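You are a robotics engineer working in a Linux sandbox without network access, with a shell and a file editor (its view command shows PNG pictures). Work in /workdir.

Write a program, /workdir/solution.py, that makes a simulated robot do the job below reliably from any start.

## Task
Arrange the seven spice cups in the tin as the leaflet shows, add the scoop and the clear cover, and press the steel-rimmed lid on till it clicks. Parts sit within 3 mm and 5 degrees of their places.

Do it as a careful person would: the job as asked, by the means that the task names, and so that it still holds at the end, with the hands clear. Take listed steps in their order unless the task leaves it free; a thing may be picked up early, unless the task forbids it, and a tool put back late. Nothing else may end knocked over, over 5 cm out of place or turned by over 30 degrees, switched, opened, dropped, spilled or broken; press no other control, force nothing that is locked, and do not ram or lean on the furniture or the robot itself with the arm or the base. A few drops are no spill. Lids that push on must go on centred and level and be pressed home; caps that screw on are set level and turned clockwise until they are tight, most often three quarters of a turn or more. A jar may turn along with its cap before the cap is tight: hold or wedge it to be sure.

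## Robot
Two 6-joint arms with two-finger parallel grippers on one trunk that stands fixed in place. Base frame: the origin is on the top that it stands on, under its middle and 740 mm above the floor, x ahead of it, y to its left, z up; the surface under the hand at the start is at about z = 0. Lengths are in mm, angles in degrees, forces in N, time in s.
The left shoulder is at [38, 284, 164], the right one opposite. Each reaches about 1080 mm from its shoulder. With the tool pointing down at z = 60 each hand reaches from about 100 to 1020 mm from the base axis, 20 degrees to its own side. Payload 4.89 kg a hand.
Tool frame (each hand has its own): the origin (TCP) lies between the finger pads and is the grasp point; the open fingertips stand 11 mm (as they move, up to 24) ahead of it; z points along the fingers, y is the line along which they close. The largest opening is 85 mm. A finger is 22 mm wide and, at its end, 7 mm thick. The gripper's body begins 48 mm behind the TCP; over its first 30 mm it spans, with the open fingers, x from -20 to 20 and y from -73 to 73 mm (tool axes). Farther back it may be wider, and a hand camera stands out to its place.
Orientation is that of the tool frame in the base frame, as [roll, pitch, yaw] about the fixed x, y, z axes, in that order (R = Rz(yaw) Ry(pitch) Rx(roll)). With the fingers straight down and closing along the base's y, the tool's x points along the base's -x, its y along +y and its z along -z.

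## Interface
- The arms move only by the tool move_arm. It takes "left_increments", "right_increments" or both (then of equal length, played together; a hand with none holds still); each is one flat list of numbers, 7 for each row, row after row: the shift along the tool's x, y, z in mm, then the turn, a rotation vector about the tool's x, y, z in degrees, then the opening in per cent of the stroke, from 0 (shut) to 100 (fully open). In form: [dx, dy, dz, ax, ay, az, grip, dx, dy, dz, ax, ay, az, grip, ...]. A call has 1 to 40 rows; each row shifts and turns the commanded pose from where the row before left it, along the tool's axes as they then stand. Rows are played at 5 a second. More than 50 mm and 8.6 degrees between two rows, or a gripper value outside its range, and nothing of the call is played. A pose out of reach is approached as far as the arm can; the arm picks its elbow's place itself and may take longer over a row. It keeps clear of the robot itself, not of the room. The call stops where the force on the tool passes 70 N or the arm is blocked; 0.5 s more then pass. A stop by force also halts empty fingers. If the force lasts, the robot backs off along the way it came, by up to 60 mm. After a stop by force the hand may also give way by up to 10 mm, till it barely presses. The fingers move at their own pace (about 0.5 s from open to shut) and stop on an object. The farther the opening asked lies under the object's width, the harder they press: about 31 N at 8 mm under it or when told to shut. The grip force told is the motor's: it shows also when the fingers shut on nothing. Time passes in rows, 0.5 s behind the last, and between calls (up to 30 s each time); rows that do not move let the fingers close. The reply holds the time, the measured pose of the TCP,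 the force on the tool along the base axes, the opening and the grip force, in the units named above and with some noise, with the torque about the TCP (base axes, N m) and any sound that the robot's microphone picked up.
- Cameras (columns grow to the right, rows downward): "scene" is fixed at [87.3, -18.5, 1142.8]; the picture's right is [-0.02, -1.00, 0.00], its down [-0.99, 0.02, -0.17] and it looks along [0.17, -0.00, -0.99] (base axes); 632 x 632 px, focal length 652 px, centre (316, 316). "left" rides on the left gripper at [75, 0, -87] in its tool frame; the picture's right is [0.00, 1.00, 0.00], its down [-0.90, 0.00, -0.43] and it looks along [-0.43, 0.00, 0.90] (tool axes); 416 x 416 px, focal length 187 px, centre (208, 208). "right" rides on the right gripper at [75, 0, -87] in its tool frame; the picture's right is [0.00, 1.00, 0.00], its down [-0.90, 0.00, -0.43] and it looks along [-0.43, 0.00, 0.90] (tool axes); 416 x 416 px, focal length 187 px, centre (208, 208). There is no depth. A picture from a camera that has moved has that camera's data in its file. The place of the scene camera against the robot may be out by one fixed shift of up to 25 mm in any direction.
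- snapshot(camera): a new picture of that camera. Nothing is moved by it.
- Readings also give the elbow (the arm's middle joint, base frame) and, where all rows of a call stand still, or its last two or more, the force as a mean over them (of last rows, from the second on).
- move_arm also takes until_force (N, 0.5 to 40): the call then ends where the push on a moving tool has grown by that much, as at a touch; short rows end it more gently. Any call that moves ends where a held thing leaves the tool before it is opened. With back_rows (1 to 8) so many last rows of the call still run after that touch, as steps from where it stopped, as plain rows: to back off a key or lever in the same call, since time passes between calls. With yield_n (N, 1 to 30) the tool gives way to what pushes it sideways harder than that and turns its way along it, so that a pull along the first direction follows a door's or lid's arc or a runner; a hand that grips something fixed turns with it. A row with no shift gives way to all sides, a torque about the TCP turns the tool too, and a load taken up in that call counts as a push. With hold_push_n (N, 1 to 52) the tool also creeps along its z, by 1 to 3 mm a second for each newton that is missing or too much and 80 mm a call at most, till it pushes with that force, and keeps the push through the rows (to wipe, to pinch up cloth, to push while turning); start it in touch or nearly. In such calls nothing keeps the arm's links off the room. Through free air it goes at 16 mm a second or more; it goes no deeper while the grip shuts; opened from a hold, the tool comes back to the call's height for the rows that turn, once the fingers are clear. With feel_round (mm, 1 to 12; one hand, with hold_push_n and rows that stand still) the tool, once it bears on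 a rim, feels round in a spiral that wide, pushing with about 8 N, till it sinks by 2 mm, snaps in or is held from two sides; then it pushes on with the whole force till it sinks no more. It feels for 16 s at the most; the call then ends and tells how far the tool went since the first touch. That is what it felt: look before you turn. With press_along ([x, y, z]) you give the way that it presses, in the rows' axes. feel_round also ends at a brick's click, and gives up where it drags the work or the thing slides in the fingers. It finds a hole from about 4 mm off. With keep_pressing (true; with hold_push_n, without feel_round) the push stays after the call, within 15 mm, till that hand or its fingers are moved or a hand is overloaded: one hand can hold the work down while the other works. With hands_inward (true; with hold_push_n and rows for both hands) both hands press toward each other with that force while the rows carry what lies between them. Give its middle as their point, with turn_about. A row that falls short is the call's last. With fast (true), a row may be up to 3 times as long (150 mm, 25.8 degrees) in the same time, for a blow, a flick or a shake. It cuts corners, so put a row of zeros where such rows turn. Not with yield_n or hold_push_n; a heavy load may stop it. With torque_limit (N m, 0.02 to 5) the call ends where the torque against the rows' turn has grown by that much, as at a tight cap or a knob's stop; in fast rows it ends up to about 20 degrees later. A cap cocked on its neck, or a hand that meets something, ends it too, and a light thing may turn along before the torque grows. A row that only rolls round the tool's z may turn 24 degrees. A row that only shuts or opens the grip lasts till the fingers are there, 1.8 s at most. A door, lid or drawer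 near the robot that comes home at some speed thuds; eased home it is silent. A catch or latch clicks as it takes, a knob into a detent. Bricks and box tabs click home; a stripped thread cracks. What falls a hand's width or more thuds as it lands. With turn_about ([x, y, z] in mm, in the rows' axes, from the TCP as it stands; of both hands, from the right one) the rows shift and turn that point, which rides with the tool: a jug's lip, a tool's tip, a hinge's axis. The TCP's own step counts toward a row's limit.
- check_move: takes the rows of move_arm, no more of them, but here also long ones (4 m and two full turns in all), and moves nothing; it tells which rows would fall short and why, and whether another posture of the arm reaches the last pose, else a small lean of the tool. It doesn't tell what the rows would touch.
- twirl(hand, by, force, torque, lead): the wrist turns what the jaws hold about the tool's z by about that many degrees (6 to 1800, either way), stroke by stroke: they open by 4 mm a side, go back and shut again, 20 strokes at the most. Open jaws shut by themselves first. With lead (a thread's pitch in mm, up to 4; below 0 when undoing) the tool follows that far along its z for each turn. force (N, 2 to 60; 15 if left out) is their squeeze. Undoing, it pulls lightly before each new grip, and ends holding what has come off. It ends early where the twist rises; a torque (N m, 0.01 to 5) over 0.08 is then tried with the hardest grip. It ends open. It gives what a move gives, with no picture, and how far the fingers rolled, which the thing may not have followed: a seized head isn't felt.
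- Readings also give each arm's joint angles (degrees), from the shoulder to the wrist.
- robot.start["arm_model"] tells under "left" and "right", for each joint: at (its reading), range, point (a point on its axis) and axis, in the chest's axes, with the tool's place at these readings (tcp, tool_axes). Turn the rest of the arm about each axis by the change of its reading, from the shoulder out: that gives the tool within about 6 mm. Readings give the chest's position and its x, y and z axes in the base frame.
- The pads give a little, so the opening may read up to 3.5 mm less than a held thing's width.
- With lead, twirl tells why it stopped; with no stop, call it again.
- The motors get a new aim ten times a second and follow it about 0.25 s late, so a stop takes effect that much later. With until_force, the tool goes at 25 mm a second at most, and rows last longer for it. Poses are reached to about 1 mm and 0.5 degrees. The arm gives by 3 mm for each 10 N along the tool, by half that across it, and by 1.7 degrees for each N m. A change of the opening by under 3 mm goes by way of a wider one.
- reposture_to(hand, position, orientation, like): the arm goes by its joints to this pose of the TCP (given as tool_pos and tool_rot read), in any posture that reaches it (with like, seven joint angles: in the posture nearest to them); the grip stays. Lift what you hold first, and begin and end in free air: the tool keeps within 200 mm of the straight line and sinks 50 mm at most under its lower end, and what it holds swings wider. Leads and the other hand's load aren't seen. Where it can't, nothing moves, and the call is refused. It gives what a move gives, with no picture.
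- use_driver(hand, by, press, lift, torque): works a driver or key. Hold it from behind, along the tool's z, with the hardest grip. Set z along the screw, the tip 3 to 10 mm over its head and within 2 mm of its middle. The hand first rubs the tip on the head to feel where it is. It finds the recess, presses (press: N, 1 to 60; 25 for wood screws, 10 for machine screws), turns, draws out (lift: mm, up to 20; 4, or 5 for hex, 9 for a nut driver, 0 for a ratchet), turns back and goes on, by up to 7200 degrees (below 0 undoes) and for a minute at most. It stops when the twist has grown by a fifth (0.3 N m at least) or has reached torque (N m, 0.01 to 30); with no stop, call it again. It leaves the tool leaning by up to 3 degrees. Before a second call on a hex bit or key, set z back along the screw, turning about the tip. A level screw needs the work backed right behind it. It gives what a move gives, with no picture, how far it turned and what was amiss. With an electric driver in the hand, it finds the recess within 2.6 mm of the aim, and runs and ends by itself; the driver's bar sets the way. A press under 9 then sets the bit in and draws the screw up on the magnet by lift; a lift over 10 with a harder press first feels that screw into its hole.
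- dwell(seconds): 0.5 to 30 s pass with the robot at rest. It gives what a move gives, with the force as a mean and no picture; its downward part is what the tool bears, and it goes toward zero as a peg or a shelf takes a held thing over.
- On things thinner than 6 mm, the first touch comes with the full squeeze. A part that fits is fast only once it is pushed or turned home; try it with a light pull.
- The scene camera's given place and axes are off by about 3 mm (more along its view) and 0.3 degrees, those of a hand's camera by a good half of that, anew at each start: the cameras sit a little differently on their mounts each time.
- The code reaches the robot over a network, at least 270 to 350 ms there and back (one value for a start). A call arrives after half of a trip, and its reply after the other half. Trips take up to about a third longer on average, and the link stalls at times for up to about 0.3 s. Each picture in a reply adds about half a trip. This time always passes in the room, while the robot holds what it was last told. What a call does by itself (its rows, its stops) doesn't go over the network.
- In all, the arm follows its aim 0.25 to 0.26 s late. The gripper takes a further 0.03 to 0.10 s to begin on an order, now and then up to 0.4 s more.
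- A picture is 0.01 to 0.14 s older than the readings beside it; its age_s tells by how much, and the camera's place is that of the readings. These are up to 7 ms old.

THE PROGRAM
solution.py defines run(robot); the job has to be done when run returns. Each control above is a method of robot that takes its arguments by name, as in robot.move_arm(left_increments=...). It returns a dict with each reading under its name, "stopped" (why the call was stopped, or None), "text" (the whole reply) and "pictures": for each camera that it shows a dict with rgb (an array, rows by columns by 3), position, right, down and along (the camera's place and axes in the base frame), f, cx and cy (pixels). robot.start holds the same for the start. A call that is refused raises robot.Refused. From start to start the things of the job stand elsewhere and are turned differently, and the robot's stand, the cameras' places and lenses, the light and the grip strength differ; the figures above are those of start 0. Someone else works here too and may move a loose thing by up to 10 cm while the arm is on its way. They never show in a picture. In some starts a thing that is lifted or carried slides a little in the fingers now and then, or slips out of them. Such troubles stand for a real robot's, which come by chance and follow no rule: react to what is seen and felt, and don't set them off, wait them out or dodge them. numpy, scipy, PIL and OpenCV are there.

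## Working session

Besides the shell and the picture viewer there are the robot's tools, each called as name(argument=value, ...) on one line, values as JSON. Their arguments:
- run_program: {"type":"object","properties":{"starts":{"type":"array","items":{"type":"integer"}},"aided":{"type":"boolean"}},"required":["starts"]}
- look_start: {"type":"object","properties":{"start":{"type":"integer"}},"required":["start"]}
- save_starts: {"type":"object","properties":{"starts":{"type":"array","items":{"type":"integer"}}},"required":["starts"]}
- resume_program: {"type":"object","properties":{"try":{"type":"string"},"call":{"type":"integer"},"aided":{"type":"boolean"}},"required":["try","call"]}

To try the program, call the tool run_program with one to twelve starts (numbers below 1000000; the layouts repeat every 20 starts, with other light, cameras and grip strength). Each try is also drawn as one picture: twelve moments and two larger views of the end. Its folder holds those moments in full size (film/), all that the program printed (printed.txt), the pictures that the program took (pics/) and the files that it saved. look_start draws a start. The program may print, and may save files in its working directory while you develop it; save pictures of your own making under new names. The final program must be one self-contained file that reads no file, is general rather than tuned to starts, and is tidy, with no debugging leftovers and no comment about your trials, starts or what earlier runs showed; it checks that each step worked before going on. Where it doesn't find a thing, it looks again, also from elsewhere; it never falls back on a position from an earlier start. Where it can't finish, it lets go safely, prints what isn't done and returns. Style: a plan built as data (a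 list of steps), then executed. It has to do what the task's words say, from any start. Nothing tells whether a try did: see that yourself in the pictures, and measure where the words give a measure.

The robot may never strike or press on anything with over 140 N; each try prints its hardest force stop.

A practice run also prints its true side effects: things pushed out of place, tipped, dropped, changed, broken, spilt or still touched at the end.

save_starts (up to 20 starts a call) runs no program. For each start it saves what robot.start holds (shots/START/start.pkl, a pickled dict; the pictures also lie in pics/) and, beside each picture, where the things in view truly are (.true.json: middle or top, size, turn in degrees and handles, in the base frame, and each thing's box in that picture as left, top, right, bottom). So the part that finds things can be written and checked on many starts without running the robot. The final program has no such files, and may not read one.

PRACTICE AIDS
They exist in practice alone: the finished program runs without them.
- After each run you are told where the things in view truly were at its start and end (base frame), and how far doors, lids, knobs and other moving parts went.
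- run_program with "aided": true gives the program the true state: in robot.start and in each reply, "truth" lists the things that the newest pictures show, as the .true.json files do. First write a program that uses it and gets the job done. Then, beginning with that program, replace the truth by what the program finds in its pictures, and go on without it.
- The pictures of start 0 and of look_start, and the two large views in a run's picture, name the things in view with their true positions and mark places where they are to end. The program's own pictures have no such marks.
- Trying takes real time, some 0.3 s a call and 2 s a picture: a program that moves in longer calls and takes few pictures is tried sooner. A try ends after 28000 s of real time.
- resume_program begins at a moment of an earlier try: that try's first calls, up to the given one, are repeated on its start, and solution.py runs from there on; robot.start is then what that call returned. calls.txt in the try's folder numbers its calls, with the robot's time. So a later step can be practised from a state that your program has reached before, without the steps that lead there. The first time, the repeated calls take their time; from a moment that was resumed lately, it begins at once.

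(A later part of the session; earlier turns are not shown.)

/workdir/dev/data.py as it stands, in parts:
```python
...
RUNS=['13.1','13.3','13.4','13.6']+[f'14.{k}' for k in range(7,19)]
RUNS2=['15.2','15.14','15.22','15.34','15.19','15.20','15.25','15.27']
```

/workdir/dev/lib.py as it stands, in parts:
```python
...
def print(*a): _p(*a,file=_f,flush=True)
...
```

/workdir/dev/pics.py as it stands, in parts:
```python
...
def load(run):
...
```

```bash
cd /workdir; ls; ls -la dev; cat dev/motion.py; cat dev/devlog.py
```

```text
dev
pics
runs
shots
solution.py
start0
total 24416
drwxr-xr-x 2 agent agent    4096 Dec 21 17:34 .
drwxr-xr-x 7 agent agent    4096 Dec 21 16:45 ..
-rw-r--r-- 1 agent agent    6649 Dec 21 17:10 aided.py
-rw-r--r-- 1 agent agent     265 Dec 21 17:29 data.py
-rw-r--r-- 1 agent agent    1438 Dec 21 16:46 devlog.py
-rw-r--r-- 1 agent agent     565 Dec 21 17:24 inhand.py
-rw-r--r-- 1 agent agent 5314769 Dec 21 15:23 leaf.png
-rw-r--r-- 1 agent agent    1003 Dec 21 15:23 leaf.py
-rw-r--r-- 1 agent agent     771 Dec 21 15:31 leaf2.py
-rw-r--r-- 1 agent agent    3539 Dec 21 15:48 lib.py
-rw-r--r-- 1 agent agent 4638697 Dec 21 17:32 m.png
-rw-r--r-- 1 agent agent 2880909 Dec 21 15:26 m2.png
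-rw-r--r-- 1 agent agent     667 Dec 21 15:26 mont.py
-rw-r--r-- 1 agent agent    5667 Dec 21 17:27 motion.py
-rw-r--r-- 1 agent agent    3983 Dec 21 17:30 mounts.pk
-rw-r--r-- 1 agent agent    5391 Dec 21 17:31 mounts2.pk
-rw-r--r-- 1 agent agent     914 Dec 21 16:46 pics.py
-rw-r--r-- 1 agent agent    1240 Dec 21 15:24 probe1.py
-rw-r--r-- 1 agent agent     517 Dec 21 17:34 probe10.py
-rw-r--r-- 1 agent agent    1504 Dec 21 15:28 probe2.py
-rw-r--r-- 1 agent agent    1438 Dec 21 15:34 probe3.py
-rw-r--r-- 1 agent agent     650 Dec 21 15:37 probe4.py
-rw-r--r-- 1 agent agent     662 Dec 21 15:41 probe5.py
-rw-r--r-- 1 agent agent     626 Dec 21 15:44 probe6.py
-rw-r--r-- 1 agent agent     745 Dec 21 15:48 probe7.py
-rw-r--r-- 1 agent agent     845 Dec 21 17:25 probe8.py
-rw-r--r-- 1 agent agent    1289 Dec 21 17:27 probe9.py
-rw-r--r-- 1 agent agent     370 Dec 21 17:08 rep.py
-rw-r--r-- 1 agent agent     645 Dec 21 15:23 sheet.py
-rw-r--r-- 1 agent agent 3576945 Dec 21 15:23 sheet0.png
-rw-r--r-- 1 agent agent 3580087 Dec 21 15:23 sheet12.png
-rw-r--r-- 1 agent agent 1168326 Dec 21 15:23 sheet18.png
-rw-r--r-- 1 agent agent 3655368 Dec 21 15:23 sheet6.png
-rw-r--r-- 1 agent agent     508 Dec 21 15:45 short.py
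-rw-r--r-- 1 agent agent    1347 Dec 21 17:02 t1.py
-rw-r--r-- 1 agent agent    1164 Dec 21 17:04 t2.py
-rw-r--r-- 1 agent agent     516 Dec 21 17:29 t3.py
-rw-r--r-- 1 agent agent    1488 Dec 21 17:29 t4.py
-rw-r--r-- 1 agent agent    1267 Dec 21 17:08 t5.py
-rw-r--r-- 1 agent agent     983 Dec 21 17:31 t6.py
-rw-r--r-- 1 agent agent     400 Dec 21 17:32 t7.py
-rw-r--r-- 1 agent agent     981 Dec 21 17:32 t8.py
-rw-r--r-- 1 agent agent    1650 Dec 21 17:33 t9.py
-rw-r--r-- 1 agent agent    5431 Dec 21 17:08 v0.py
import numpy as np
from scipy.spatial.transform import Rotation

STROKE = 85.0
TIP = 24.0
WRIST_OFFSET = 127.5
ROW_SHIFT, ROW_TURN, MAX_ROWS = 45.0, 8.0, 40
TRAVEL_Z = 160.0


class Setback(Exception):
    pass


def wrap(angle):
    return (angle + 180.0) % 360.0 - 180.0


def unit(angle):
    return np.array([np.cos(np.radians(angle)), np.sin(np.radians(angle))])


def bearing(v):
    return float(np.degrees(np.arctan2(v[1], v[0])))


def at(xy, z):
    return np.array([xy[0], xy[1], z], float)


def downward(yaw):
    return Rotation.from_euler("xyz", [180.0, 0.0, 180.0 + yaw], degrees=True).as_matrix()


class Arm:
    def __init__(self, robot, side):
        self.robot, self.side = robot, side
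        self.sign = 1.0 if side == "left" else -1.0
        self.base = np.array(robot.start["arm_model"][side]["point"][0][:2]) + robot.start["chest position"][:2]
        self.reply = robot.start
        self.opening = min(STROKE, self.reading("width"))
        self.aim, self.aim_rot = self.pos, self.rot
        self.parked = False

    def reading(self, name):
        return self.reply[f"{self.side}_{name}"]

    @property
    def pos(self):
        return np.array(self.reading("tool_pos"))

    @property
    def rot(self):
        return Rotation.from_euler("xyz", self.reading("tool_rot"), degrees=True).as_matrix()

    @property
    def yaw(self):
        return bearing(-self.rot[:, 0])

    def heading(self, p):
        v = p[:2] - self.base
        return bearing(v) + self.sign * np.degrees(np.arcsin(min(1.0, WRIST_OFFSET / np.hypot(*v))))

    def swing(self, start, start_yaw, end, end_yaw, pieces=6):
        def polar(p, yaw):
            v = p[:2] - self.base
            return np.array([bearing(v), np.hypot(*v), p[2], wrap(yaw - self.heading(p))])
        poses = []
        for angle, radius, z, twist in np.linspace(polar(start, start_yaw), polar(end, end_yaw), pieces + 1)[1:]:
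            p = at(self.base + radius * unit(angle), z)
            poses.append((p, downward(self.heading(p) + twist)))
        return poses

    def route(self, start, start_yaw, end, end_yaw):
        up, over = (at(p, max(p[2], TRAVEL_Z)) for p in (start, end))
        return [(up, downward(start_yaw))] + self.swing(up, start_yaw, over, end_yaw) + [(end, downward(end_yaw))]

    def rows(self, poses, step, turn=ROW_TURN):
        rows, p, r = [], self.aim, self.aim_rot
        for goal, goal_rot in poses:
            spin = Rotation.from_matrix(r.T @ goal_rot).as_rotvec(degrees=True)
            count = int(np.ceil(max(np.linalg.norm(goal - p) / step, np.linalg.norm(spin) / turn, 1e-6)))
            for _ in range(count):
                rows.append([*(r.T @ (goal - p) / count), *(spin / count), self.opening / STROKE * 100.0])
                r = r @ Rotation.from_rotvec(spin / count, degrees=True).as_matrix()
            p = goal
        return rows

    def play(self, rows, **options):
        for first in range(0, len(rows), MAX_ROWS):
            flat = [float(v) for row in rows[first:first + MAX_ROWS] for v in row]
            self.reply = self.robot.move_arm(**{f"{self.side}_increments": flat}, **options)
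            DEV.moved(self, rows, options)
            if self.reply["stopped"]:
                self.aim = self.pos
                return False
        for row in rows:
            self.aim = self.aim + self.aim_rot @ row[:3]
            self.aim_rot = self.aim_rot @ Rotation.from_rotvec(row[3:6], degrees=True).as_matrix()
        return True

    def can_follow(self, poses):
        flat = [float(v) for row in self.rows(poses, 1000.0, 120.0) for v in row]
        return "fall short" not in self.robot.check_move(**{f"{self.side}_increments": flat})["text"]

    def follow(self, poses, step=ROW_SHIFT):
        if not self.play(self.rows(poses, step)) or np.linalg.norm(self.pos - poses[-1][0]) > 12.0:
            raise Setback(f"the {self.side} hand stopped on its way")

    def travel(self, p, yaw):
        self.follow(self.route(self.pos, self.yaw, p, yaw))

    def settle(self, p, rot, within=0.5):
        for _ in range(5):
            self.follow([(p, rot)], 10.0)
            if np.linalg.norm(self.pos[:2] - p[:2]) < within and abs(self.pos[2] - p[2]) < 2 * within:
                return

    def feel(self, p, force, step=3.0):
        return self.play(self.rows([(p, self.rot)], step), until_force=force)

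    def lift(self, height, step=10.0):
        self.follow([(self.pos + [0.0, 0.0, height], self.rot)], step)

    def grip(self, opening):
        self.opening = opening
        self.play([[0.0] * 6 + [opening / STROKE * 100.0]] * 2)

    def park(self):
        if not self.parked:
            up = self.pos + [0.0, 0.0, 50.0]
            angle = bearing(up[:2] - self.base)
            stops = [up, at(self.base + 450.0 * unit(angle), 480.0), at(self.base + 300.0 * unit(angle), 690.0),
                     at(self.base + 300.0 * unit(-self.sign * 115.0), 690.0)]
            yaws = [self.yaw] + [self.heading(p) for p in stops[1:]]
            poses = [(up, self.rot)]
            for k in range(3):
                poses += self.swing(stops[k], yaws[k], stops[k + 1], yaws[k + 1])
            self.follow(poses)
            self.parked = True

    def unpark(self):
        if self.parked:
            stops = [self.pos, at(self.base + 300.0 * unit(-self.sign * 45.0), 690.0),
                     at(self.base + 450.0 * unit(-self.sign * 45.0), 300.0)]
            yaws = [self.yaw] + [self.heading(p) for p in stops[1:]]
            self.follow(self.swing(stops[0], yaws[0], stops[1], yaws[1]) + self.swing(stops[1], yaws[1], stops[2], yaws[2]))
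            self.parked = False
import pickle as _pk, numpy as _np, cv2 as _cv
_np.set_printoptions(suppress=True,precision=1,linewidth=200)
class _Dev:
    def __init__(s): s.f=open('log.txt','w'); s.truth={}; s.n=0; s.calls=0
    def log(s,*a): print(*a,file=s.f,flush=True)
    def moved(s,arm,rows,opt):
        r=arm.reply; ex=[f'{k}={r[k]}' for k in r if k not in arm.robot.start and 'joints allow' not in k and 'stop' not in k and ('mean' not in k or k.startswith(arm.side))]
        s.log('  m',r['clock'],arm.side[0],len(rows),opt or '',arm.pos,round(arm.yaw,1),'w',arm.reading('width'),arm.reading('grip_force'),'F',arm.reading('ft_force'),(r['stopped'] or '')[:130].replace('the force on the tool changed by as much as was asked; the commanded pose now lies on the row','TOUCH'),*ex)
    def picture(s,arm,r,tag):
        p=dict(r['pictures'][arm.side]); p.update(tag=tag,side=arm.side,pos=arm.pos,rot=arm.rot,width=arm.reading('width'),clock=arm.reply['clock'],truth={t['name']:t for t in r.get('truth',[])})
        for n,t in p['truth'].items():
            o=s.truth.get(n)
            if o and 'cloth' not in n and (_np.abs(_np.subtract(o['centre'],t['centre'])).max()>0.5 or o.get('tilt')!=t.get('tilt')): s.log('    T',n,t['centre'],t.get('yaw'),t.get('tilt'))
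        s.truth.update(p['truth']); p['rgb']=_cv.imencode('.png',p['rgb'])[1].tobytes(); f=open(f'pics{s.n//80}.pk','ab'); _pk.dump(p,f); f.close(); s.log('  pic',s.n,tag); s.n+=1
DEV=_Dev()
```

```bash
cd /workdir; cat dev/aided.py; cat dev/v0.py
```

```text
SURVEY=[(450,-330,0),(480,-70,0),(470,210,40),(300,310,20),(170,200,30),(230,0,10),(300,-220,0)]
RING=[('salt',None),('sesame',-150),('cumin',150),('fennel',90),('chilli',30),('mustard seed',-30),('turmeric',-90)]
class Job:
    def __init__(s,robot):
        s.robot=robot; s.arms={k:Arm(robot,k) for k in('left','right')}; s.arm=None
        DEV.truth.update({t['name']:t for t in robot.start['truth']})
    def look(s,tag): DEV.picture(s.arm,s.robot.snapshot(camera=s.arm.side),tag)
    def xy(s,n): return np.array(DEV.truth[n]['centre'][:2])
    def top(s,n): return DEV.truth[n]['foot_top_z'][1]
    def use(s,side):
        if s.arm and s.arm.side==side: return
        s.arms['left' if side=='right' else 'right'].park(); s.arm=s.arms[side]; s.arm.unpark()
        s.arm.opening=0
        if side=='left' and not hasattr(s,'lc'): s.lc=1; s.calib()
    def calib(s):
        c=s.xy('round spice tin'); a=s.arm
        for rel,z in ((-120,150),(-30,115),(60,150),(150,115)):
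            r=a.route(a.pos,a.yaw,at(c,z),a.heading(c)+rel)
            if a.can_follow(r): a.follow(r); s.look('calib')
    def side_for(s,*pts):
        def cost(a):
            d=[np.linalg.norm(p-a.base) for p in pts]
            return sum(max(0,x-800)*3+max(0,300-x)*2 for x in d)+(0 if a is s.arm else 40)
        return min(s.arms.values(),key=cost).side
    def choose(s,opts):
        a=s.arm
        for cost,p,yaw,q,qyaw,extra in sorted(opts,key=lambda o:o[0])[:15]:
            if a.can_follow(a.route(a.pos,a.yaw,p,yaw)+a.route(p,yaw,q,qyaw)): return p,yaw,q,qyaw,extra
        raise Setback('no way')
    def yawcost(s,p,yaw):
        return max(0,abs(wrap(yaw-s.arm.heading(p)))-120)*2+max(0,p[0]+100*unit(yaw+180)[0]-500)*3+abs(wrap(yaw-s.arm.heading(p)))*.05
    def cup(s,name,slot):
        n=name+' cup'; TIN='round spice tin'; goal=lambda: s.xy(TIN)+(0 if slot is None else 60*unit(slot))
        s.use(s.side_for(s.xy(n),goal())); a=s.arm
        dirs=range(0,360,45) if slot is None else (slot-75,slot+75) if name=='turmeric' else (slot-100,)
        opts=[]
        for u in dirs:
          for sd in (1,-1):
            qyaw=u+90*sd; q=at(goal()+26*unit(u),60)
            for v in range(0,360,30):
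                yaw=v+90*sd; p=at(s.xy(n)+26*unit(v),s.top(n)+14); f=s.xy(n)+45*unit(v)
                gap=min(np.linalg.norm(f-s.xy(k))-DEV.truth[k]['size'][0]/2 for k in DEV.truth if k!=n and ('cup' in k or k==TIN))
                opts.append((s.yawcost(p,yaw)+s.yawcost(q,qyaw)+max(0,35-gap)*5,p,yaw,q,qyaw,(u,v)))
        p,yaw,q,qyaw,(u,v)=s.choose(opts); a.opening=20
        c=s.xy(n); a.travel(at(p,125),yaw); s.look('find '+n)
        if np.linalg.norm(c-s.xy(n))>3: return s.cup(name,slot)
        a.settle(at(s.xy(n)+26*unit(v),s.top(n)+34),downward(yaw),1); s.look('over '+n)
        if np.linalg.norm(c-s.xy(n))>3: return s.cup(name,slot)
        D=6 if name!='turmeric' else 2; a.feel(at(s.xy(n)+26*unit(v),s.top(n)+14-D),4); a.grip(0); s.look('gripped '+n); a.lift(60); s.look('held '+n)
        a.travel(at(q,135),qyaw); s.look('bring '+n)
        q=at(goal()+26*unit(u),107-D); a.settle(q,downward(qyaw)); s.look('enter '+n)
        a.feel(at(q,64.5-D),4); a.settle(at(q,64-D),downward(qyaw)); s.look('low '+n); a.feel(at(q,55-D),3,1); a.grip(9); a.lift(25,4); a.lift(40); s.look('placed '+n)
        if name=='turmeric':
            for rel,z in((-90,150),(0,110),(90,150)): a.travel(at(s.xy(TIN),z),a.heading(s.xy(TIN))+rel); s.look('check ring')
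        DEV.log('RESULT',n,s.xy(n)-goal(),DEV.truth[n]['tilt'],DEV.truth[n]['foot_top_z'])
    def scoop(s):
        n='spice scoop'; TIN='round spice tin'
        s.use(s.side_for(s.xy(n),s.xy(TIN))); a=s.arm; h=DEV.truth[n]['yaw']; opts=[]
        for flip in (0,180):
            p=at(s.xy(n)+11*unit(h),s.top(n)+19.5); q=at(s.xy(TIN)+10*unit(-90),64)
            opts.append((s.yawcost(p,h+flip)+s.yawcost(q,flip-90)+flip*.2,p,h+flip,q,flip-90,flip))
        p,yaw,q,qyaw,flip=s.choose(opts); a.opening=20
        c=s.xy(n); a.travel(at(p,110),yaw); s.look('find '+n)
        if np.linalg.norm(c-s.xy(n))>3: return s.scoop()
        a.settle(at(s.xy(n)+11*unit(h),s.top(n)+40),downward(yaw),.6); s.look('over '+n)
        if np.linalg.norm(c-s.xy(n))>3: return s.scoop()
        a.feel(at(s.xy(n)+11*unit(h),s.top(n)+19.5),4); a.grip(0); a.lift(70); s.look('held '+n)
        a.travel(at(q,125),qyaw); s.look('bring '+n)
        q=at(s.xy(TIN)+10*unit(-90),86); a.settle(q,downward(qyaw)); s.look('enter '+n)
        a.feel(at(q,69),2.5,3); a.settle(at(q,68),downward(qyaw),.4); j=s.look('low '+n); a.feel(at(q,58),2.5,1.5); a.grip(11.5); a.lift(15,3); a.lift(20); s.look('placed '+n); a.lift(25); s.look('placed '+n)
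        DEV.log('RESULT',n,s.xy(n)-s.xy(TIN),DEV.truth[n])
    def knob(s,n,zhover,zend):
        TIN='round spice tin'; s.use(s.side_for(s.xy(n),s.xy(TIN))); a=s.arm
        p=at(s.xy(n),s.top(n)+10); q=at(s.xy(TIN),zend)
        p,yaw,q,qyaw,_=s.choose([(s.yawcost(p,y)+s.yawcost(q,y),p,y,q,y,0) for y in range(0,360,30)]); a.opening=45
        c=s.xy(n); a.travel(at(p,140),yaw); s.look('find '+n)
        if np.linalg.norm(c-s.xy(n))>3: return s.knob(n,zhover,zend)
        a.settle(at(s.xy(n),s.top(n)+34),downward(yaw),.6); s.look('over '+n)
        if np.linalg.norm(c-s.xy(n))>3: return s.knob(n,zhover,zend)
        a.feel(at(s.xy(n),s.top(n)+10),4); a.grip(0); a.lift(60); s.look('held '+n)
        a.travel(at(q,150),qyaw); s.look('bring '+n)
        q=at(s.xy(TIN),zhover); a.settle(q,downward(qyaw)); s.look('enter '+n)
        a.feel(at(q,zend),4,2); s.look('set '+n)
def attempt(j,f,*a):
    for k in range(3):
        try: return f(*a)
        except Setback as e:
            DEV.log('SETBACK',f.__name__,a,e); print('SETBACK',f.__name__,a,e); j.look('setback'); j.arm.opening=max(j.arm.opening,20)
            j.arm.play(j.arm.rows([(at(j.arm.pos,260),j.arm.rot)],20)); j.look('setback')
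            for n,t in DEV.truth.items():
                if t.get('tilt',0)>3: print('TILT',n,t['centre'],t['tilt'])
def run(robot):
    j=Job(robot); j.use('right'); a=j.arm
    for x,y,yaw in SURVEY: a.travel(at((x,y),260),yaw); j.look('survey')
    j.calib()
    for n,slot in RING: attempt(j,j.cup,n,slot)
    attempt(j,j.scoop)
    attempt(j,j.knob,'clear inner cover',108,70); a=j.arm; a.grip(35); a.lift(60); j.look('placed cover')
    attempt(j,j.knob,'steel-rimmed lid',128,95); a=j.arm
    for f in (12,17,22,28):
        a.play([[0]*7]*6,hold_push_n=f); j.look('press')
        if a.reply.get('heard'): print('snap at',f); break
    a.grip(45)
    for k in range(2): a.play(a.rows([(at(a.pos,170),a.rot)],10))
    j.look('placed lid')
import numpy as np, cv2
from scipy.spatial.transform import Rotation
from scipy.signal import fftconvolve
from scipy import ndimage
class View:
    def __init__(self, picture, opening, mount=np.zeros(6)):
        self.picture = picture
        self.rgb = picture["rgb"].astype(np.float32) / 255.0
        self.lab = cv2.cvtColor(self.rgb, cv2.COLOR_RGB2Lab)
        self.f, self.centre = picture["f"], np.array([picture["cx"], picture["cy"]]) - 0.5
        rows, cols = np.indices(self.rgb.shape[:2])
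        across, down = np.abs(cols - self.centre[0]) / self.f, (rows - self.centre[1]) / self.f
        fingers = (down > 0.055) & (across < 0.067 + 0.0046 * opening + 0.35 * down)
        links = (down > 0.285) & (across < -0.12 + 0.0064 * opening + 1.5 * down)
        self.clear = (~(fingers | links)).astype(np.float32)
        self.clear[:2] = self.clear[-2:] = self.clear[:, :2] = self.clear[:, -2:] = 0.0
        self.remount(mount)
    def remount(self, mount):
        axes = np.array([self.picture[name] for name in ("right", "down", "along")])
        self.origin = self.picture["position"] + mount[:3] @ axes
        self.axes = Rotation.from_rotvec(mount[3:], degrees=True).as_matrix() @ axes
    def pixels(self, points):
        local = (points - self.origin) @ self.axes.T
        return local[..., :2] / np.maximum(local[..., 2:], 1.0) * self.f + self.centre
    def sample(self, image, points):
        where = np.clip(self.pixels(points), -9.0, 9999.0).astype(np.float32)
        return cv2.remap(image, where, None, cv2.INTER_LINEAR)
def grid(lo,hi,z,pitch):
    x,y=np.meshgrid(np.arange(lo[0],hi[0],pitch),np.arange(lo[1],hi[1],pitch),indexing='ij')
    return np.dstack([x,y,np.full_like(x,z)])
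def field(view,G,eps=2.5,sig=0.8):
    lab=view.sample(view.lab,G)
    gx,gy=np.gradient(lab,axis=(0,1))
    blur=lambda a: cv2.GaussianBlur(a.sum(2),(0,0),sig)
    F=(blur(gx*gx-gy*gy)+2j*blur(gx*gy))/(blur(gx*gx+gy*gy)+eps**2)
    seen=view.sample(view.clear,G)>0.99
    return F*seen,seen
def ring(radii):
    pts=[];nrm=[]
    for r in radii:
        a=np.linspace(0,2*np.pi,int(8*r),endpoint=False); pts.append(r*np.exp(1j*a)); nrm.append(np.exp(1j*a))
    return np.concatenate(pts),np.concatenate(nrm)
def kernel(outline,pitch):
    p,n=outline; h=int(np.abs(p).max()/pitch)+2; K=np.zeros((2*h+1,2*h+1),complex); W=np.zeros(K.shape)
    i,j=np.round(-p.real/pitch).astype(int)+h,np.round(-p.imag/pitch).astype(int)+h
    np.add.at(K,(i,j),np.conj(n*n)/len(p)); np.add.at(W,(i,j),1/len(p)); return K,W
from scipy.optimize import least_squares
UP=np.array([0,0,1.])
def tilted(t): return Rotation.from_rotvec([t[0],t[1],0],degrees=True).as_matrix()
def cue_chroma(lab,rgb,s):
    return ndimage.gaussian_filter1d(np.hypot(lab[...,1],lab[...,2]),s,axis=0,order=1)
def cue_edge(lab,rgb,s):
    return np.linalg.norm(ndimage.gaussian_filter1d(lab,s,axis=0,order=1),axis=2)
def cue_ridge(lab,rgb,s):
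    return -ndimage.gaussian_filter1d(rgb.min(2),s*1.5,axis=0,order=2)
def cue_energy(lab,rgb,s):
    return ndimage.gaussian_filter1d(np.sqrt(np.linalg.norm(ndimage.gaussian_filter1d(lab,s*.5,axis=0,order=1),axis=2)),s*2,axis=0)
def cue_mix(lab,rgb,s):
    a=cue_ridge(lab,rgb,s); b=cue_energy(lab,rgb,s)
    return np.maximum(a,0)**.5*b
def cue_up(lab,rgb,s): return ndimage.gaussian_filter1d(rgb.min(2),s,axis=0,order=1)
def cue_down(lab,rgb,s): return -cue_up(lab,rgb,s)
def trace(view,centre,radius,cue,span,frame=np.eye(3),n=120,s=.5):
    dr=.2; a=np.linspace(0,2*np.pi,n,endpoint=False); r=radius+np.arange(-span-2,span+2+1e-6,dr)
    spokes=np.c_[np.cos(a),np.sin(a),0*a]@frame.T
    pts=centre+r[:,None,None]*spokes
    sm=lambda im: ndimage.gaussian_filter1d(view.sample(im,pts),.7,axis=1,mode='wrap')
    resp=cue(sm(view.lab),sm(view.rgb),s/dr)[10:-10]; k=resp.argmax(0); st=resp.max(0)
    ok=(view.sample(view.clear,pts)[10:-10].min(0)>.99)&(k>0)&(k<len(resp)-1)&(st>0)
    if ok.sum()<5: return np.zeros((0,2)),np.zeros(0)
    w=np.minimum(1,st[ok]/np.percentile(st[ok],50))
    return view.pixels(centre+r[10:-10][k,None]*spokes)[ok],w
def miss(view,px,centre,radius,frame=np.eye(3)):
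    rays=np.c_[(px-view.centre)/view.f,np.ones(len(px))]@view.axes; nz=frame[:,2]
    hit=view.origin+rays*(((centre-view.origin)@nz)/(rays@nz))[:,None]
    return np.linalg.norm(hit-centre,axis=1)-radius
def fit(view,centre,rims,free=(.01,.01),spans=(4,2,1.5),s=.5):
    q=np.zeros(5); prior=np.array([1e-2,1e-2,1/free[0],1/free[1],1/free[1]])
    for span in spans:
        fr=tilted(q[3:]); tr=[trace(view,centre+q[:3]+fr[:,2]*h,R,cue,span,fr,s=s) for R,h,cue in rims]
        def res(q):
            fr=tilted(q[3:])
            return np.concatenate([w*miss(view,px,centre+q[:3]+fr[:,2]*h,R,fr) for (px,w),(R,h,c) in zip(tr,rims)]+[q*prior*.5])
        o=least_squares(res,q,loss='cauchy',f_scale=.4); q=o.x
    return centre+q[:3],q[3:],(np.abs(o.fun[:-5])<.6).sum()/120/len(rims),o.fun[:-5]
def calibrate(views,c,R=92.1):
    q=np.r_[np.zeros(6),c]
    for span in (6,3,2):
        tr=[]
        for v in views: v.remount(q[:6]); tr.append(trace(v,np.r_[q[6:],71],R,cue_chroma,span,s=.7))
        def res(q):
            out=[]
            for v,(px,w) in zip(views,tr): v.remount(q[:6]); out.append(w*miss(v,px,np.r_[q[6:],71],R))
            return np.concatenate(out+[q[:3]*.5,q[3:6]*4])
        o=least_squares(res,q,loss='cauchy',f_scale=.5); q=o.x
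    return q[:6],q[6:],np.median(np.abs(o.fun))
```

```bash
cd /workdir; cat dev/pics.py; cat dev/data.py; cat dev/mont.py; cat dev/inhand.py
```

```text
import pickle,glob,sys,numpy as np,cv2
sys.path.insert(0,'/workdir/dev')
from mont import mont
def rundir(run):
    run=str(run)
    if '/' in run: return run
    a,_,b=run.partition('.')
    return glob.glob(f'/workdir/runs/{int(a):03d}_start{b or "*"}')[0]
def load(run):
    out=[]
    for fn in sorted(glob.glob(rundir(run)+'/pics*.pk')):
        with open(fn,'rb') as f:
            while True:
                try: p=pickle.load(f)
                except Exception: break
                if isinstance(p['rgb'],bytes): p['rgb']=cv2.imdecode(np.frombuffer(p['rgb'],np.uint8),1)
                out.append(p)
    return out
if __name__=='__main__':
    P=load(sys.argv[1]); idx=eval(sys.argv[2]); h=int(sys.argv[5]) if len(sys.argv)>5 else 416
    mont([cv2.putText(P[i]['rgb'][:h].copy(),f"{i} {P[i]['tag']}",(3,12),0,.45,(255,255,0),1) for i in idx],int(sys.argv[3]),'/workdir/dev/m.png',float(sys.argv[4]))
import sys; sys.path.insert(0,'/workdir/dev')
from pics import *
np.set_printoptions(suppress=True,precision=2,linewidth=200)
RUNS=['13.1','13.3','13.4','13.6']+[f'14.{k}' for k in range(7,19)]
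RUNS2=['15.2','15.14','15.22','15.34','15.19','15.20','15.25','15.27']
import sys,pickle,numpy as np,cv2
def mont(ims,cols,out,scale=1):
    ims=[cv2.resize(i,None,fx=scale,fy=scale,interpolation=cv2.INTER_CUBIC) for i in ims]
    h=max(i.shape[0] for i in ims); w=max(i.shape[1] for i in ims)
    ims=[cv2.copyMakeBorder(i,0,h-i.shape[0],0,w-i.shape[1],cv2.BORDER_CONSTANT) for i in ims]
    while len(ims)%cols: ims.append(np.zeros_like(ims[0]))
    cv2.imwrite(out,np.vstack([np.hstack(ims[k:k+cols]) for k in range(0,len(ims),cols)])[...,::-1])
if __name__=='__main__':
    P=pickle.load(open(sys.argv[1]+'/pics.pkl','rb')); idx=eval(sys.argv[2]); 
    mont([P[i]['rgb'] for i in idx],int(sys.argv[3]),'dev/m.png',float(sys.argv[4]))
import sys; sys.path.insert(0,'/workdir/dev')
from pics import *
np.set_printoptions(suppress=True,precision=1,linewidth=200)
for r in sys.argv[1:]:
    P=load(r); v0=None
    for i,p in enumerate(P):
        t,_,n=p['tag'].partition(' ')
        if t in('gripped','held','bring','enter','low') and n in p['truth']:
            T=p['truth'][n]; v=p['rot'].T@(np.array(T['centre'])-p['pos'])
            if t=='gripped' or t=='held' and 'cup' not in n: v0=v
            if np.abs(v-v0).max()>1.6 or T.get('tilt')>1: print(r,i,p['tag'],v0,v,T.get('tilt'),p['width'])
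```

View /workdir/start0/pics/000_scene.png

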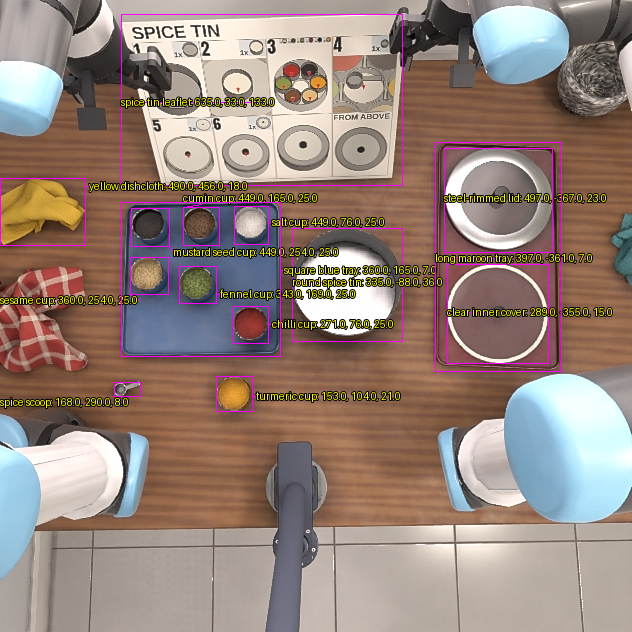

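```bash
cd /workdir; ls runs shots | head -100; cat dev/t4.py dev/t6.py dev/t9.py dev/t5.py; du -sh runs
```

```text
runs:
002_start1
003_start0
004_start0
005_start0
006_start0
007_start0
008_start0
009_start0
010_start0
011_start0
012_start0
013_start1
013_start2
013_start3
013_start4
013_start5
013_start6
014_start10
014_start11
014_start12
014_start13
014_start14
014_start15
014_start16
014_start17
014_start18
014_start7
014_start8
014_start9
015_start14
015_start19
015_start2
015_start20
015_start22
015_start25
015_start27
015_start34
016_start0
017_start16
017_start17
018_start16

shots:
0
1
10
11
12
13
14
15
16
17
18
19
2
3
4
5
6
7
8
9
from data import *
from v0 import *
import pickle
M=pickle.load(open('mounts.pk','rb')); M2={}; RR=[]
for r in RUNS+RUNS2:
    P=load(r)
    for side in ('right','left'):
        if (r,side) not in M: continue
        obs=[]
        for p in P:
            t,_,n=p['tag'].partition(' ')
            if p['side']!=side or t not in('calib','find','over','placed','survey'): continue
            v=View(p,p['width'],M[r,side])
            for k,T in p['truth'].items():
                if 'cup' in k and T['foot_top_z'][1]<47: kind,c,R,cue=0,np.r_[T['centre'][:2],T['foot_top_z'][1]],28.3,cue_mix
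                elif k=='round spice tin' and 'lid' not in n and 'cover' not in n: kind,c,R,cue=1,np.r_[T['centre'][:2],72],92,cue_chroma
                else: continue
                if np.linalg.norm(c-v.origin)>380: continue
                px,w=trace(v,c,R,cue,3,n=60,s=.6)
                if len(px)>25: obs.append((v,px,w,kind,c))
        def res(q):
            out=[]; last=None
            for v,px,w,kind,c in obs:
                if v is not last: v.remount(q[:6]); last=v
                out.append(w*miss(v,px,c+np.r_[q[6:8],0],q[8+kind]))
            return np.concatenate(out)
        o=least_squares(res,np.r_[M[r,side],0,0,28.3,92],loss='cauchy',f_scale=.6); q=o.x; M2[r,side]=q; RR.append(q)
        print(r,side,len(obs),q[:6],'d',q[:6]-M[r,side],q[6:],round(np.median(np.abs(o.fun)),2),flush=True)
print(np.mean(RR,0),np.std(RR,0)); pickle.dump(M2,open('mounts2.pk','wb'))
from data import *
from v0 import *
import pickle
M=pickle.load(open('mounts.pk','rb')); M2=pickle.load(open('mounts2.pk','rb')); ims=[]
for r in ['13.3','14.9','14.12','14.15','14.17','14.18','15.22','15.25','15.19']:
    P=load(r); row=[]; n='spice scoop'
    S=[p for p in P if p['tag']=='survey' and n in p['truth']]
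    S=sorted(S,key=lambda p:np.linalg.norm(p['position']-p['truth'][n]['centre']))[:2]; S=(S+S)[:2]
    for p in S+[p for p in P if p['tag'].endswith(n) and not p['tag'].startswith(('low','bring'))]:
        if n not in p['truth'] or (r,p['side']) not in M: continue
        T=p['truth'][n]; v=View(p,p['width'],M[r,p['side']]); G=grid((-36,-36),(36,36),0,.33)
        G=G@Rotation.from_euler('z',T['yaw'],degrees=True).as_matrix().T+np.array(T['centre'])+np.r_[M2[r,p['side']][6:8],7.5]
        row.append(cv2.putText((v.sample(v.rgb,G)*255).astype(np.uint8),r+' '+p['tag'][:6],(3,12),0,.45,(255,255,0),1))
    ims+=(row+[row[0]*0]*8)[:8]
mont(ims,8,'m.png',1)
from data import *
from v0 import *
import pickle
M=pickle.load(open('mounts.pk','rb')); M2=pickle.load(open('mounts2.pk','rb')); O=[]
for r in RUNS+RUNS2:
    for p in load(r):
        t,_,n=p['tag'].partition(' ')
        if t in('find','over','held') and n in('clear inner cover','steel-rimmed lid','spice scoop') and (r,p['side']) in M and n in p['truth']:
            T=p['truth'][n]; c=np.r_[T['centre'][:2]+M2[r,p['side']][6:8],T['foot_top_z'][0]]
            if 'scoop' in n: c[:2]-=12*np.array([np.cos(np.radians(T['yaw'])),np.sin(np.radians(T['yaw']))])
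            O.append((n,t,View(p,p['width'],M[r,p['side']]),c,T['foot_top_z']))
for n,R,h,cue in(('clear inner cover',88,2,cue_down),('clear inner cover',82,3,cue_up),('steel-rimmed lid',96,14,cue_chroma),('steel-rimmed lid',96,14,cue_edge),('steel-rimmed lid',68,22,cue_up),('spice scoop',10.3,15.5,cue_mix),('spice scoop',10.3,15.5,cue_ridge)):
    q=np.array([R,h],float); S=[o for o in O if o[0]==n and o[1]!='held']
    for span in ((5,3,2,2) if R>20 else (2,1.5)):
        tr=[trace(v,c+[0,0,q[1]],q[0],cue,span,s=.5) for _,_,v,c,_ in S]
        o=least_squares(lambda q:np.concatenate([w*miss(v,px,c+[0,0,q[1]],q[0]) for (px,w),(_,_,v,c,_) in zip(tr,S)]),q,loss='cauchy',f_scale=.6); q=o.x
    E=np.array([fit(v,c+[0,0,q[1]],[(q[0],0,cue)],spans=(3,2,1.5) if R>20 else (2,1.5))[0]-c-[0,0,q[1]] for _,_,v,c,_ in S])
    H=np.array([fit(v,c+[0,0,q[1]],[(q[0],0,cue)],(8,.01),spans=(3,2,1.5))[0]-c-[0,0,q[1]] for k,t,v,c,_ in O if k==n and t=='held'])
    print(n,cue.__name__,q,np.median(np.abs(o.fun)).round(2),S[0][4],'| sd',E.std(0),np.abs(E).max(),'| held',H.mean(0),H.std(0))
from data import *
from v0 import *
import pickle,collections
M=pickle.load(open('mounts.pk','rb')); M2=pickle.load(open('mounts2.pk','rb')); E=collections.defaultdict(list); rng=np.random.default_rng(0)
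CU={'mix':(cue_mix,27.95),'ridge':(cue_ridge,27.95),'energy':(cue_energy,27.95)}
for r in RUNS[int(sys.argv[1])::2]:
    for i,p in enumerate(load(r)):
        t,_,n=p['tag'].partition(' '); side=p['side']
        if t not in('find','over','placed','held','bring','enter') or 'cup' not in n or n not in p['truth'] or (r,side) not in M: continue
        v=View(p,p['width'],M[r,side]); off=np.r_[M2[r,side][6:8],0]; T=p['truth'][n]; c=np.r_[T['centre']]+[0,0,20]+off
        for name,(cue,R) in CU.items():
            held=t in('held','bring','enter')
            e,tl,q,_=fit(v,c+np.r_[rng.normal(0,1,2),0],[(R,0,cue)],(5,.01) if held else (.01,.01),spans=(3,2,1.5))
            E[t,name].append(np.r_[p['rot'].T@(e-c),q])
        if t in('enter','placed','bring') and 'round spice tin' in p['truth']:
            c=np.r_[p['truth']['round spice tin']['centre'][:2],71]+off
            e,tl,q,_=fit(v,c+np.r_[rng.normal(0,1,2),0],[(92.1,0,cue_chroma)],s=.7); E[t,'tin'].append(np.r_[p['rot'].T@(e-c),q])
pickle.dump(dict(E),open(f'/tmp/e{sys.argv[1]}.pk','wb'))
1.2G	runs
```

```bash
cd /workdir; grep -n -B3 "left the tool" runs/01[345]*/log.txt | cut -c1-190 | head -50; cd dev; cat > /tmp/z.py <<'E'
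import sys; sys.path.insert(0,'/workdir/dev')
from data import *
import collections
Z=collections.defaultdict(set)
for r in RUNS+RUNS2:
    P=load(r)
    for p in P[:7]:
        for n,t in p['truth'].items():
            Z[n if 'cup' not in n else 'cup'].add(tuple(np.round(t['foot_top_z'])))
for n in Z: print(n,sorted([(int(a),int(b)) for a,b in Z[n]]))
E
python3 /tmp/z.py; cat probe9.py probe10.py; cat ../runs/018_start16/printed.txt | head -40
```

```text
runs/013_start2/log.txt-60-  m 111.0 l 7  [347.3 377.  120.1] 29.8 w 4.8 32.8 F [-0.6, 0.1, -1.2] 
runs/013_start2/log.txt-61-    T sesame cup [360.0, 354.0, 85.0] 89.0 0
runs/013_start2/log.txt-62-  pic 19 held sesame cup
runs/013_start2/log.txt:63:  m 114.1 l 14  [383.  170.3 161.1] 22.6 w 0.0 27.7 F [0.2, -0.1, 0.5] stopped in row 10 (left hand): the held thing left the tool; the commanded pose is now the m
--
runs/013_start2/log.txt-127-  pic 35 over fennel cup
runs/013_start2/log.txt-128-  m 207.0 r 7 {'until_force': 4} [292.3 340.9  59.9] 60.1 w 20.1 0.1 F [-0.4, -0.3, 0.1] 
runs/013_start2/log.txt-129-  m 208.4 r 2  [292.3 341.1  59.9] 60.1 w 4.9 33.3 F [-0.4, 0.3, 0.0]  right_mean force=[-0.09, -0.13, 0.35]
runs/013_start2/log.txt:130:  m 210.7 r 7  [292.3 341.2 112.1] 60.1 w 0.0 29.0 F [0.2, 0.3, 0.9] stopped in row 7 (right hand): the held thing left the tool; the commanded pose is now the me
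--
runs/014_start14/log.txt-28-  pic 12 over salt cup
runs/014_start14/log.txt-29-  m 58.4 r 7 {'until_force': 4} [427.3 188.4  61.2] 60.0 w 19.9 0.1 F [0.0, -0.5, 0.3] 
runs/014_start14/log.txt-30-  m 59.9 r 2  [427.3 188.4  61.3] 60.0 w 4.8 37.5 F [0.7, 0.0, 0.6]  right_mean force=[0.26, 0.19, 0.23]
runs/014_start14/log.txt:31:  m 62.3 r 6  [427.  188.4 122.1] 60.0 w 0.0 32.1 F [0.4, 0.0, -0.3] stopped in row 6 (right hand): the held thing left the tool; the commanded pose is now the me
--
runs/014_start14/log.txt-96-  pic 28 over cumin cup
runs/014_start14/log.txt-97-  m 143.6 r 7 {'until_force': 4} [427.8 279.1  61.1] 60.2 w 20.1 0.0 F [-0.6, -0.2, 0.2] 
runs/014_start14/log.txt-98-  m 145.1 r 2  [427.8 279.   61.1] 60.2 w 4.6 37.5 F [-0.3, 0.3, -0.8]  right_mean force=[0.1, 0.04, 0.22]
runs/014_start14/log.txt:99:  m 147.6 r 6  [427.1 278.9 121.3] 60.2 w 0.1 31.6 F [-0.3, -1.0, -0.5] stopped in row 6 (right hand): the held thing left the tool; the commanded pose is now the
--
runs/014_start14/log.txt-112-  m 163.2 r 6  [408.4 287.6 120. ] 60.2 w 5.1 37.1 F [0.3, 0.5, -1.1] 
runs/014_start14/log.txt-113-    T cumin cup [431.0, 274.0, 84.0] 90.0 0
runs/014_start14/log.txt-114-  pic 33 held cumin cup
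runs/014_start14/log.txt:115:  m 165.9 r 20  [403.5 222.  161.7] 33.8 w 0.1 32.6 F [0.0, 0.4, 1.8] stopped in row 8 (right hand): the held thing left the tool; the commanded pose is now the 
--
runs/015_start2/log.txt-71-  m 132.5 l 2  [347.  375.6  54.2] 29.6 w 4.7 33.0 F [0.9, -0.5, 0.4]  left_mean force=[0.18, 0.12, -0.17]
runs/015_start2/log.txt-72-    T sesame cup [360.0, 353.0, 25.0] 89.0 0
runs/015_start2/log.txt-73-  pic 25 gripped sesame cup
runs/015_start2/log.txt:74:  m 135.4 l 6  [346.4 376.1 114.7] 29.6 w 0.0 29.0 F [0.0, -0.5, 0.4] stopped in row 6 (left hand): the held thing left the tool; the commanded pose is now the mea
--
runs/015_start20/log.txt-201-  m 261.2 r 6  [470.4 239.5 111.8] 59.6 w 4.7 37.7 F [0.0, 0.4, -0.4] 
runs/015_start20/log.txt-202-    T mustard seed cup [448.0, 253.0, 84.0] 90.0 0
runs/015_start20/log.txt-203-  pic 54 held mustard seed cup
runs/015_start20/log.txt:204:  m 264.3 r 21  [480.8 137.  159.3] 33.8 w 0.1 32.2 F [-0.4, -0.2, -0.3] stopped in row 9 (right hand): the held thing left the tool; the commanded pose is now t
def run(robot):
    T={t['name']:t for t in robot.start['truth']}
    a=Arm(robot,'right'); l=Arm(robot,'left'); a.opening=0; l.park()
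    def err(): return (a.pos-a.aim).round(1),Rotation.from_matrix(a.aim_rot.T@a.rot).as_rotvec(degrees=True).round(1)
    for x,y,z,yaw in [(450,-330,260,0),(480,-70,130,60),(420,250,120,40),(300,310,160,120),(170,200,130,30),(230,0,130,-80),(300,-220,130,0)]:
        a.travel(at((x,y),z),yaw); print(*err(),end=' | ')
    def chk(poses):
        flat=[float(v) for row in a.rows(poses,1000.,120.) for v in row]
        t=robot.check_move(right_increments=flat)['text']
        return t[:330] if 'fall short' in t else 'ok'
    print()
    if T['round spice tin']['centre'][0]>200:
        c=np.array(T['spice scoop']['centre'][:2])
        for yaw in(105,-75):
            p=at(c+11*unit(105),35); print(yaw,chk(a.route(a.aim,a.yaw,p,yaw)))
        p=at(c+11*unit(105),35); print('direct',chk([(at(p+[150,-100,0],130),downward(105)),(at(p,130),downward(105)),(p,downward(105))]))
        print(chk(a.route(a.aim,a.yaw,p,105)+a.route(p,105,at((324,48),64),-90)))
    else:
        p=at((296,-451),35); q=at((159,-205),70)
        for y in range(0,360,30):
            print(y,chk(a.route(a.aim,a.yaw,p,y))[:150],'|',chk(a.route(a.aim,a.yaw,q,y))[:150])
def run(robot):
    a=Arm(robot,'right'); l=Arm(robot,'left'); a.opening=0; l.park()
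    def err(): return (a.pos-a.aim).round(1)
    for x,y,z,yaw in [(450,-330,260,0),(480,-70,130,60),(420,250,120,40),(300,310,160,120),(170,200,130,30),(230,0,130,-80),(300,-220,130,0),(430,260,130,40),(170,200,130,30)]:
        a.travel(at((x,y),z),yaw); print(err(),end=' ')
        a.play([[0]*7]*2); print(err(),end=' ')
        for k in range(3): a.follow([(a.aim+[0,0,-8],a.aim_rot)],4); print(err(),end=' ')
        print()
[-0.3 -0.1 -2. ] [-0.1  0.2 -2. ] [-0.1  0.3 -0. ] [-0.4  0.   0.1] [-0.7  0.   0.7] 
[-0.4 -1.   0.2] [-0.2 -0.9 -0.2] [ 0.6 -0.4 -0. ] [-0.1  0.5 -0.1] [-0.2  1.4 -0.2] 
[-0.1  1.9  1.2] [0.2 1.5 1.3] [0.6 1.  0.9] [ 0.9 -0.1  0.6] [ 0.6 -0.3  0.2] 
[-0.5 -0.1 -0.2] [-0.3 -0.1 -0.2] [-0.4  0.   0.2] [0.3 0.4 0.3] [ 0.6  0.2 -0.4] 
[-0.8 -1.3  0.2] [-0.8 -1.3  0.6] [ 0.  -0.8 -0. ] [-0.1  0.1  0.6] [-0.2 -0.1 -0.4] 
[ 0.9 -1.4  0.5] [ 0.8 -1.4  0.7] [-0.2  0.4 -0.1] [0.8 0.2 0.4] [0.6 0.3 0.8] 
[-0.7 -1.8 -0.4] [-0.9 -1.6 -0.3] [-0.4 -0.5  0. ] [0.8 0.  1.2] [ 0.4  0.  -0. ] 
[-0.4 -0.  -0.2] [-0.1 -0.4 -0.2] [ 0.7 -1.1 -0.4] [ 0.1 -0.4  0.5] [-0.3 -0.6  1. ] 
[1.2 0.  0.1] [1.6 0.1 0.2] [ 0.8 -0.6  0.8] [-0.5  0.4  0.2] [-0.6  0.1  0.5] Traceback (most recent call last):
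  File "/tmp/z.py", line 9, in <module>
    Z[n if 'cup' not in n else 'cup'].add(tuple(np.round(t['foot_top_z'])))
                                                         ~^^^^^^^^^^^^^^
KeyError: 'foot_top_z'
```

```bash
cd /workdir/dev; python3 t6.py
```

```text
(no output)
```

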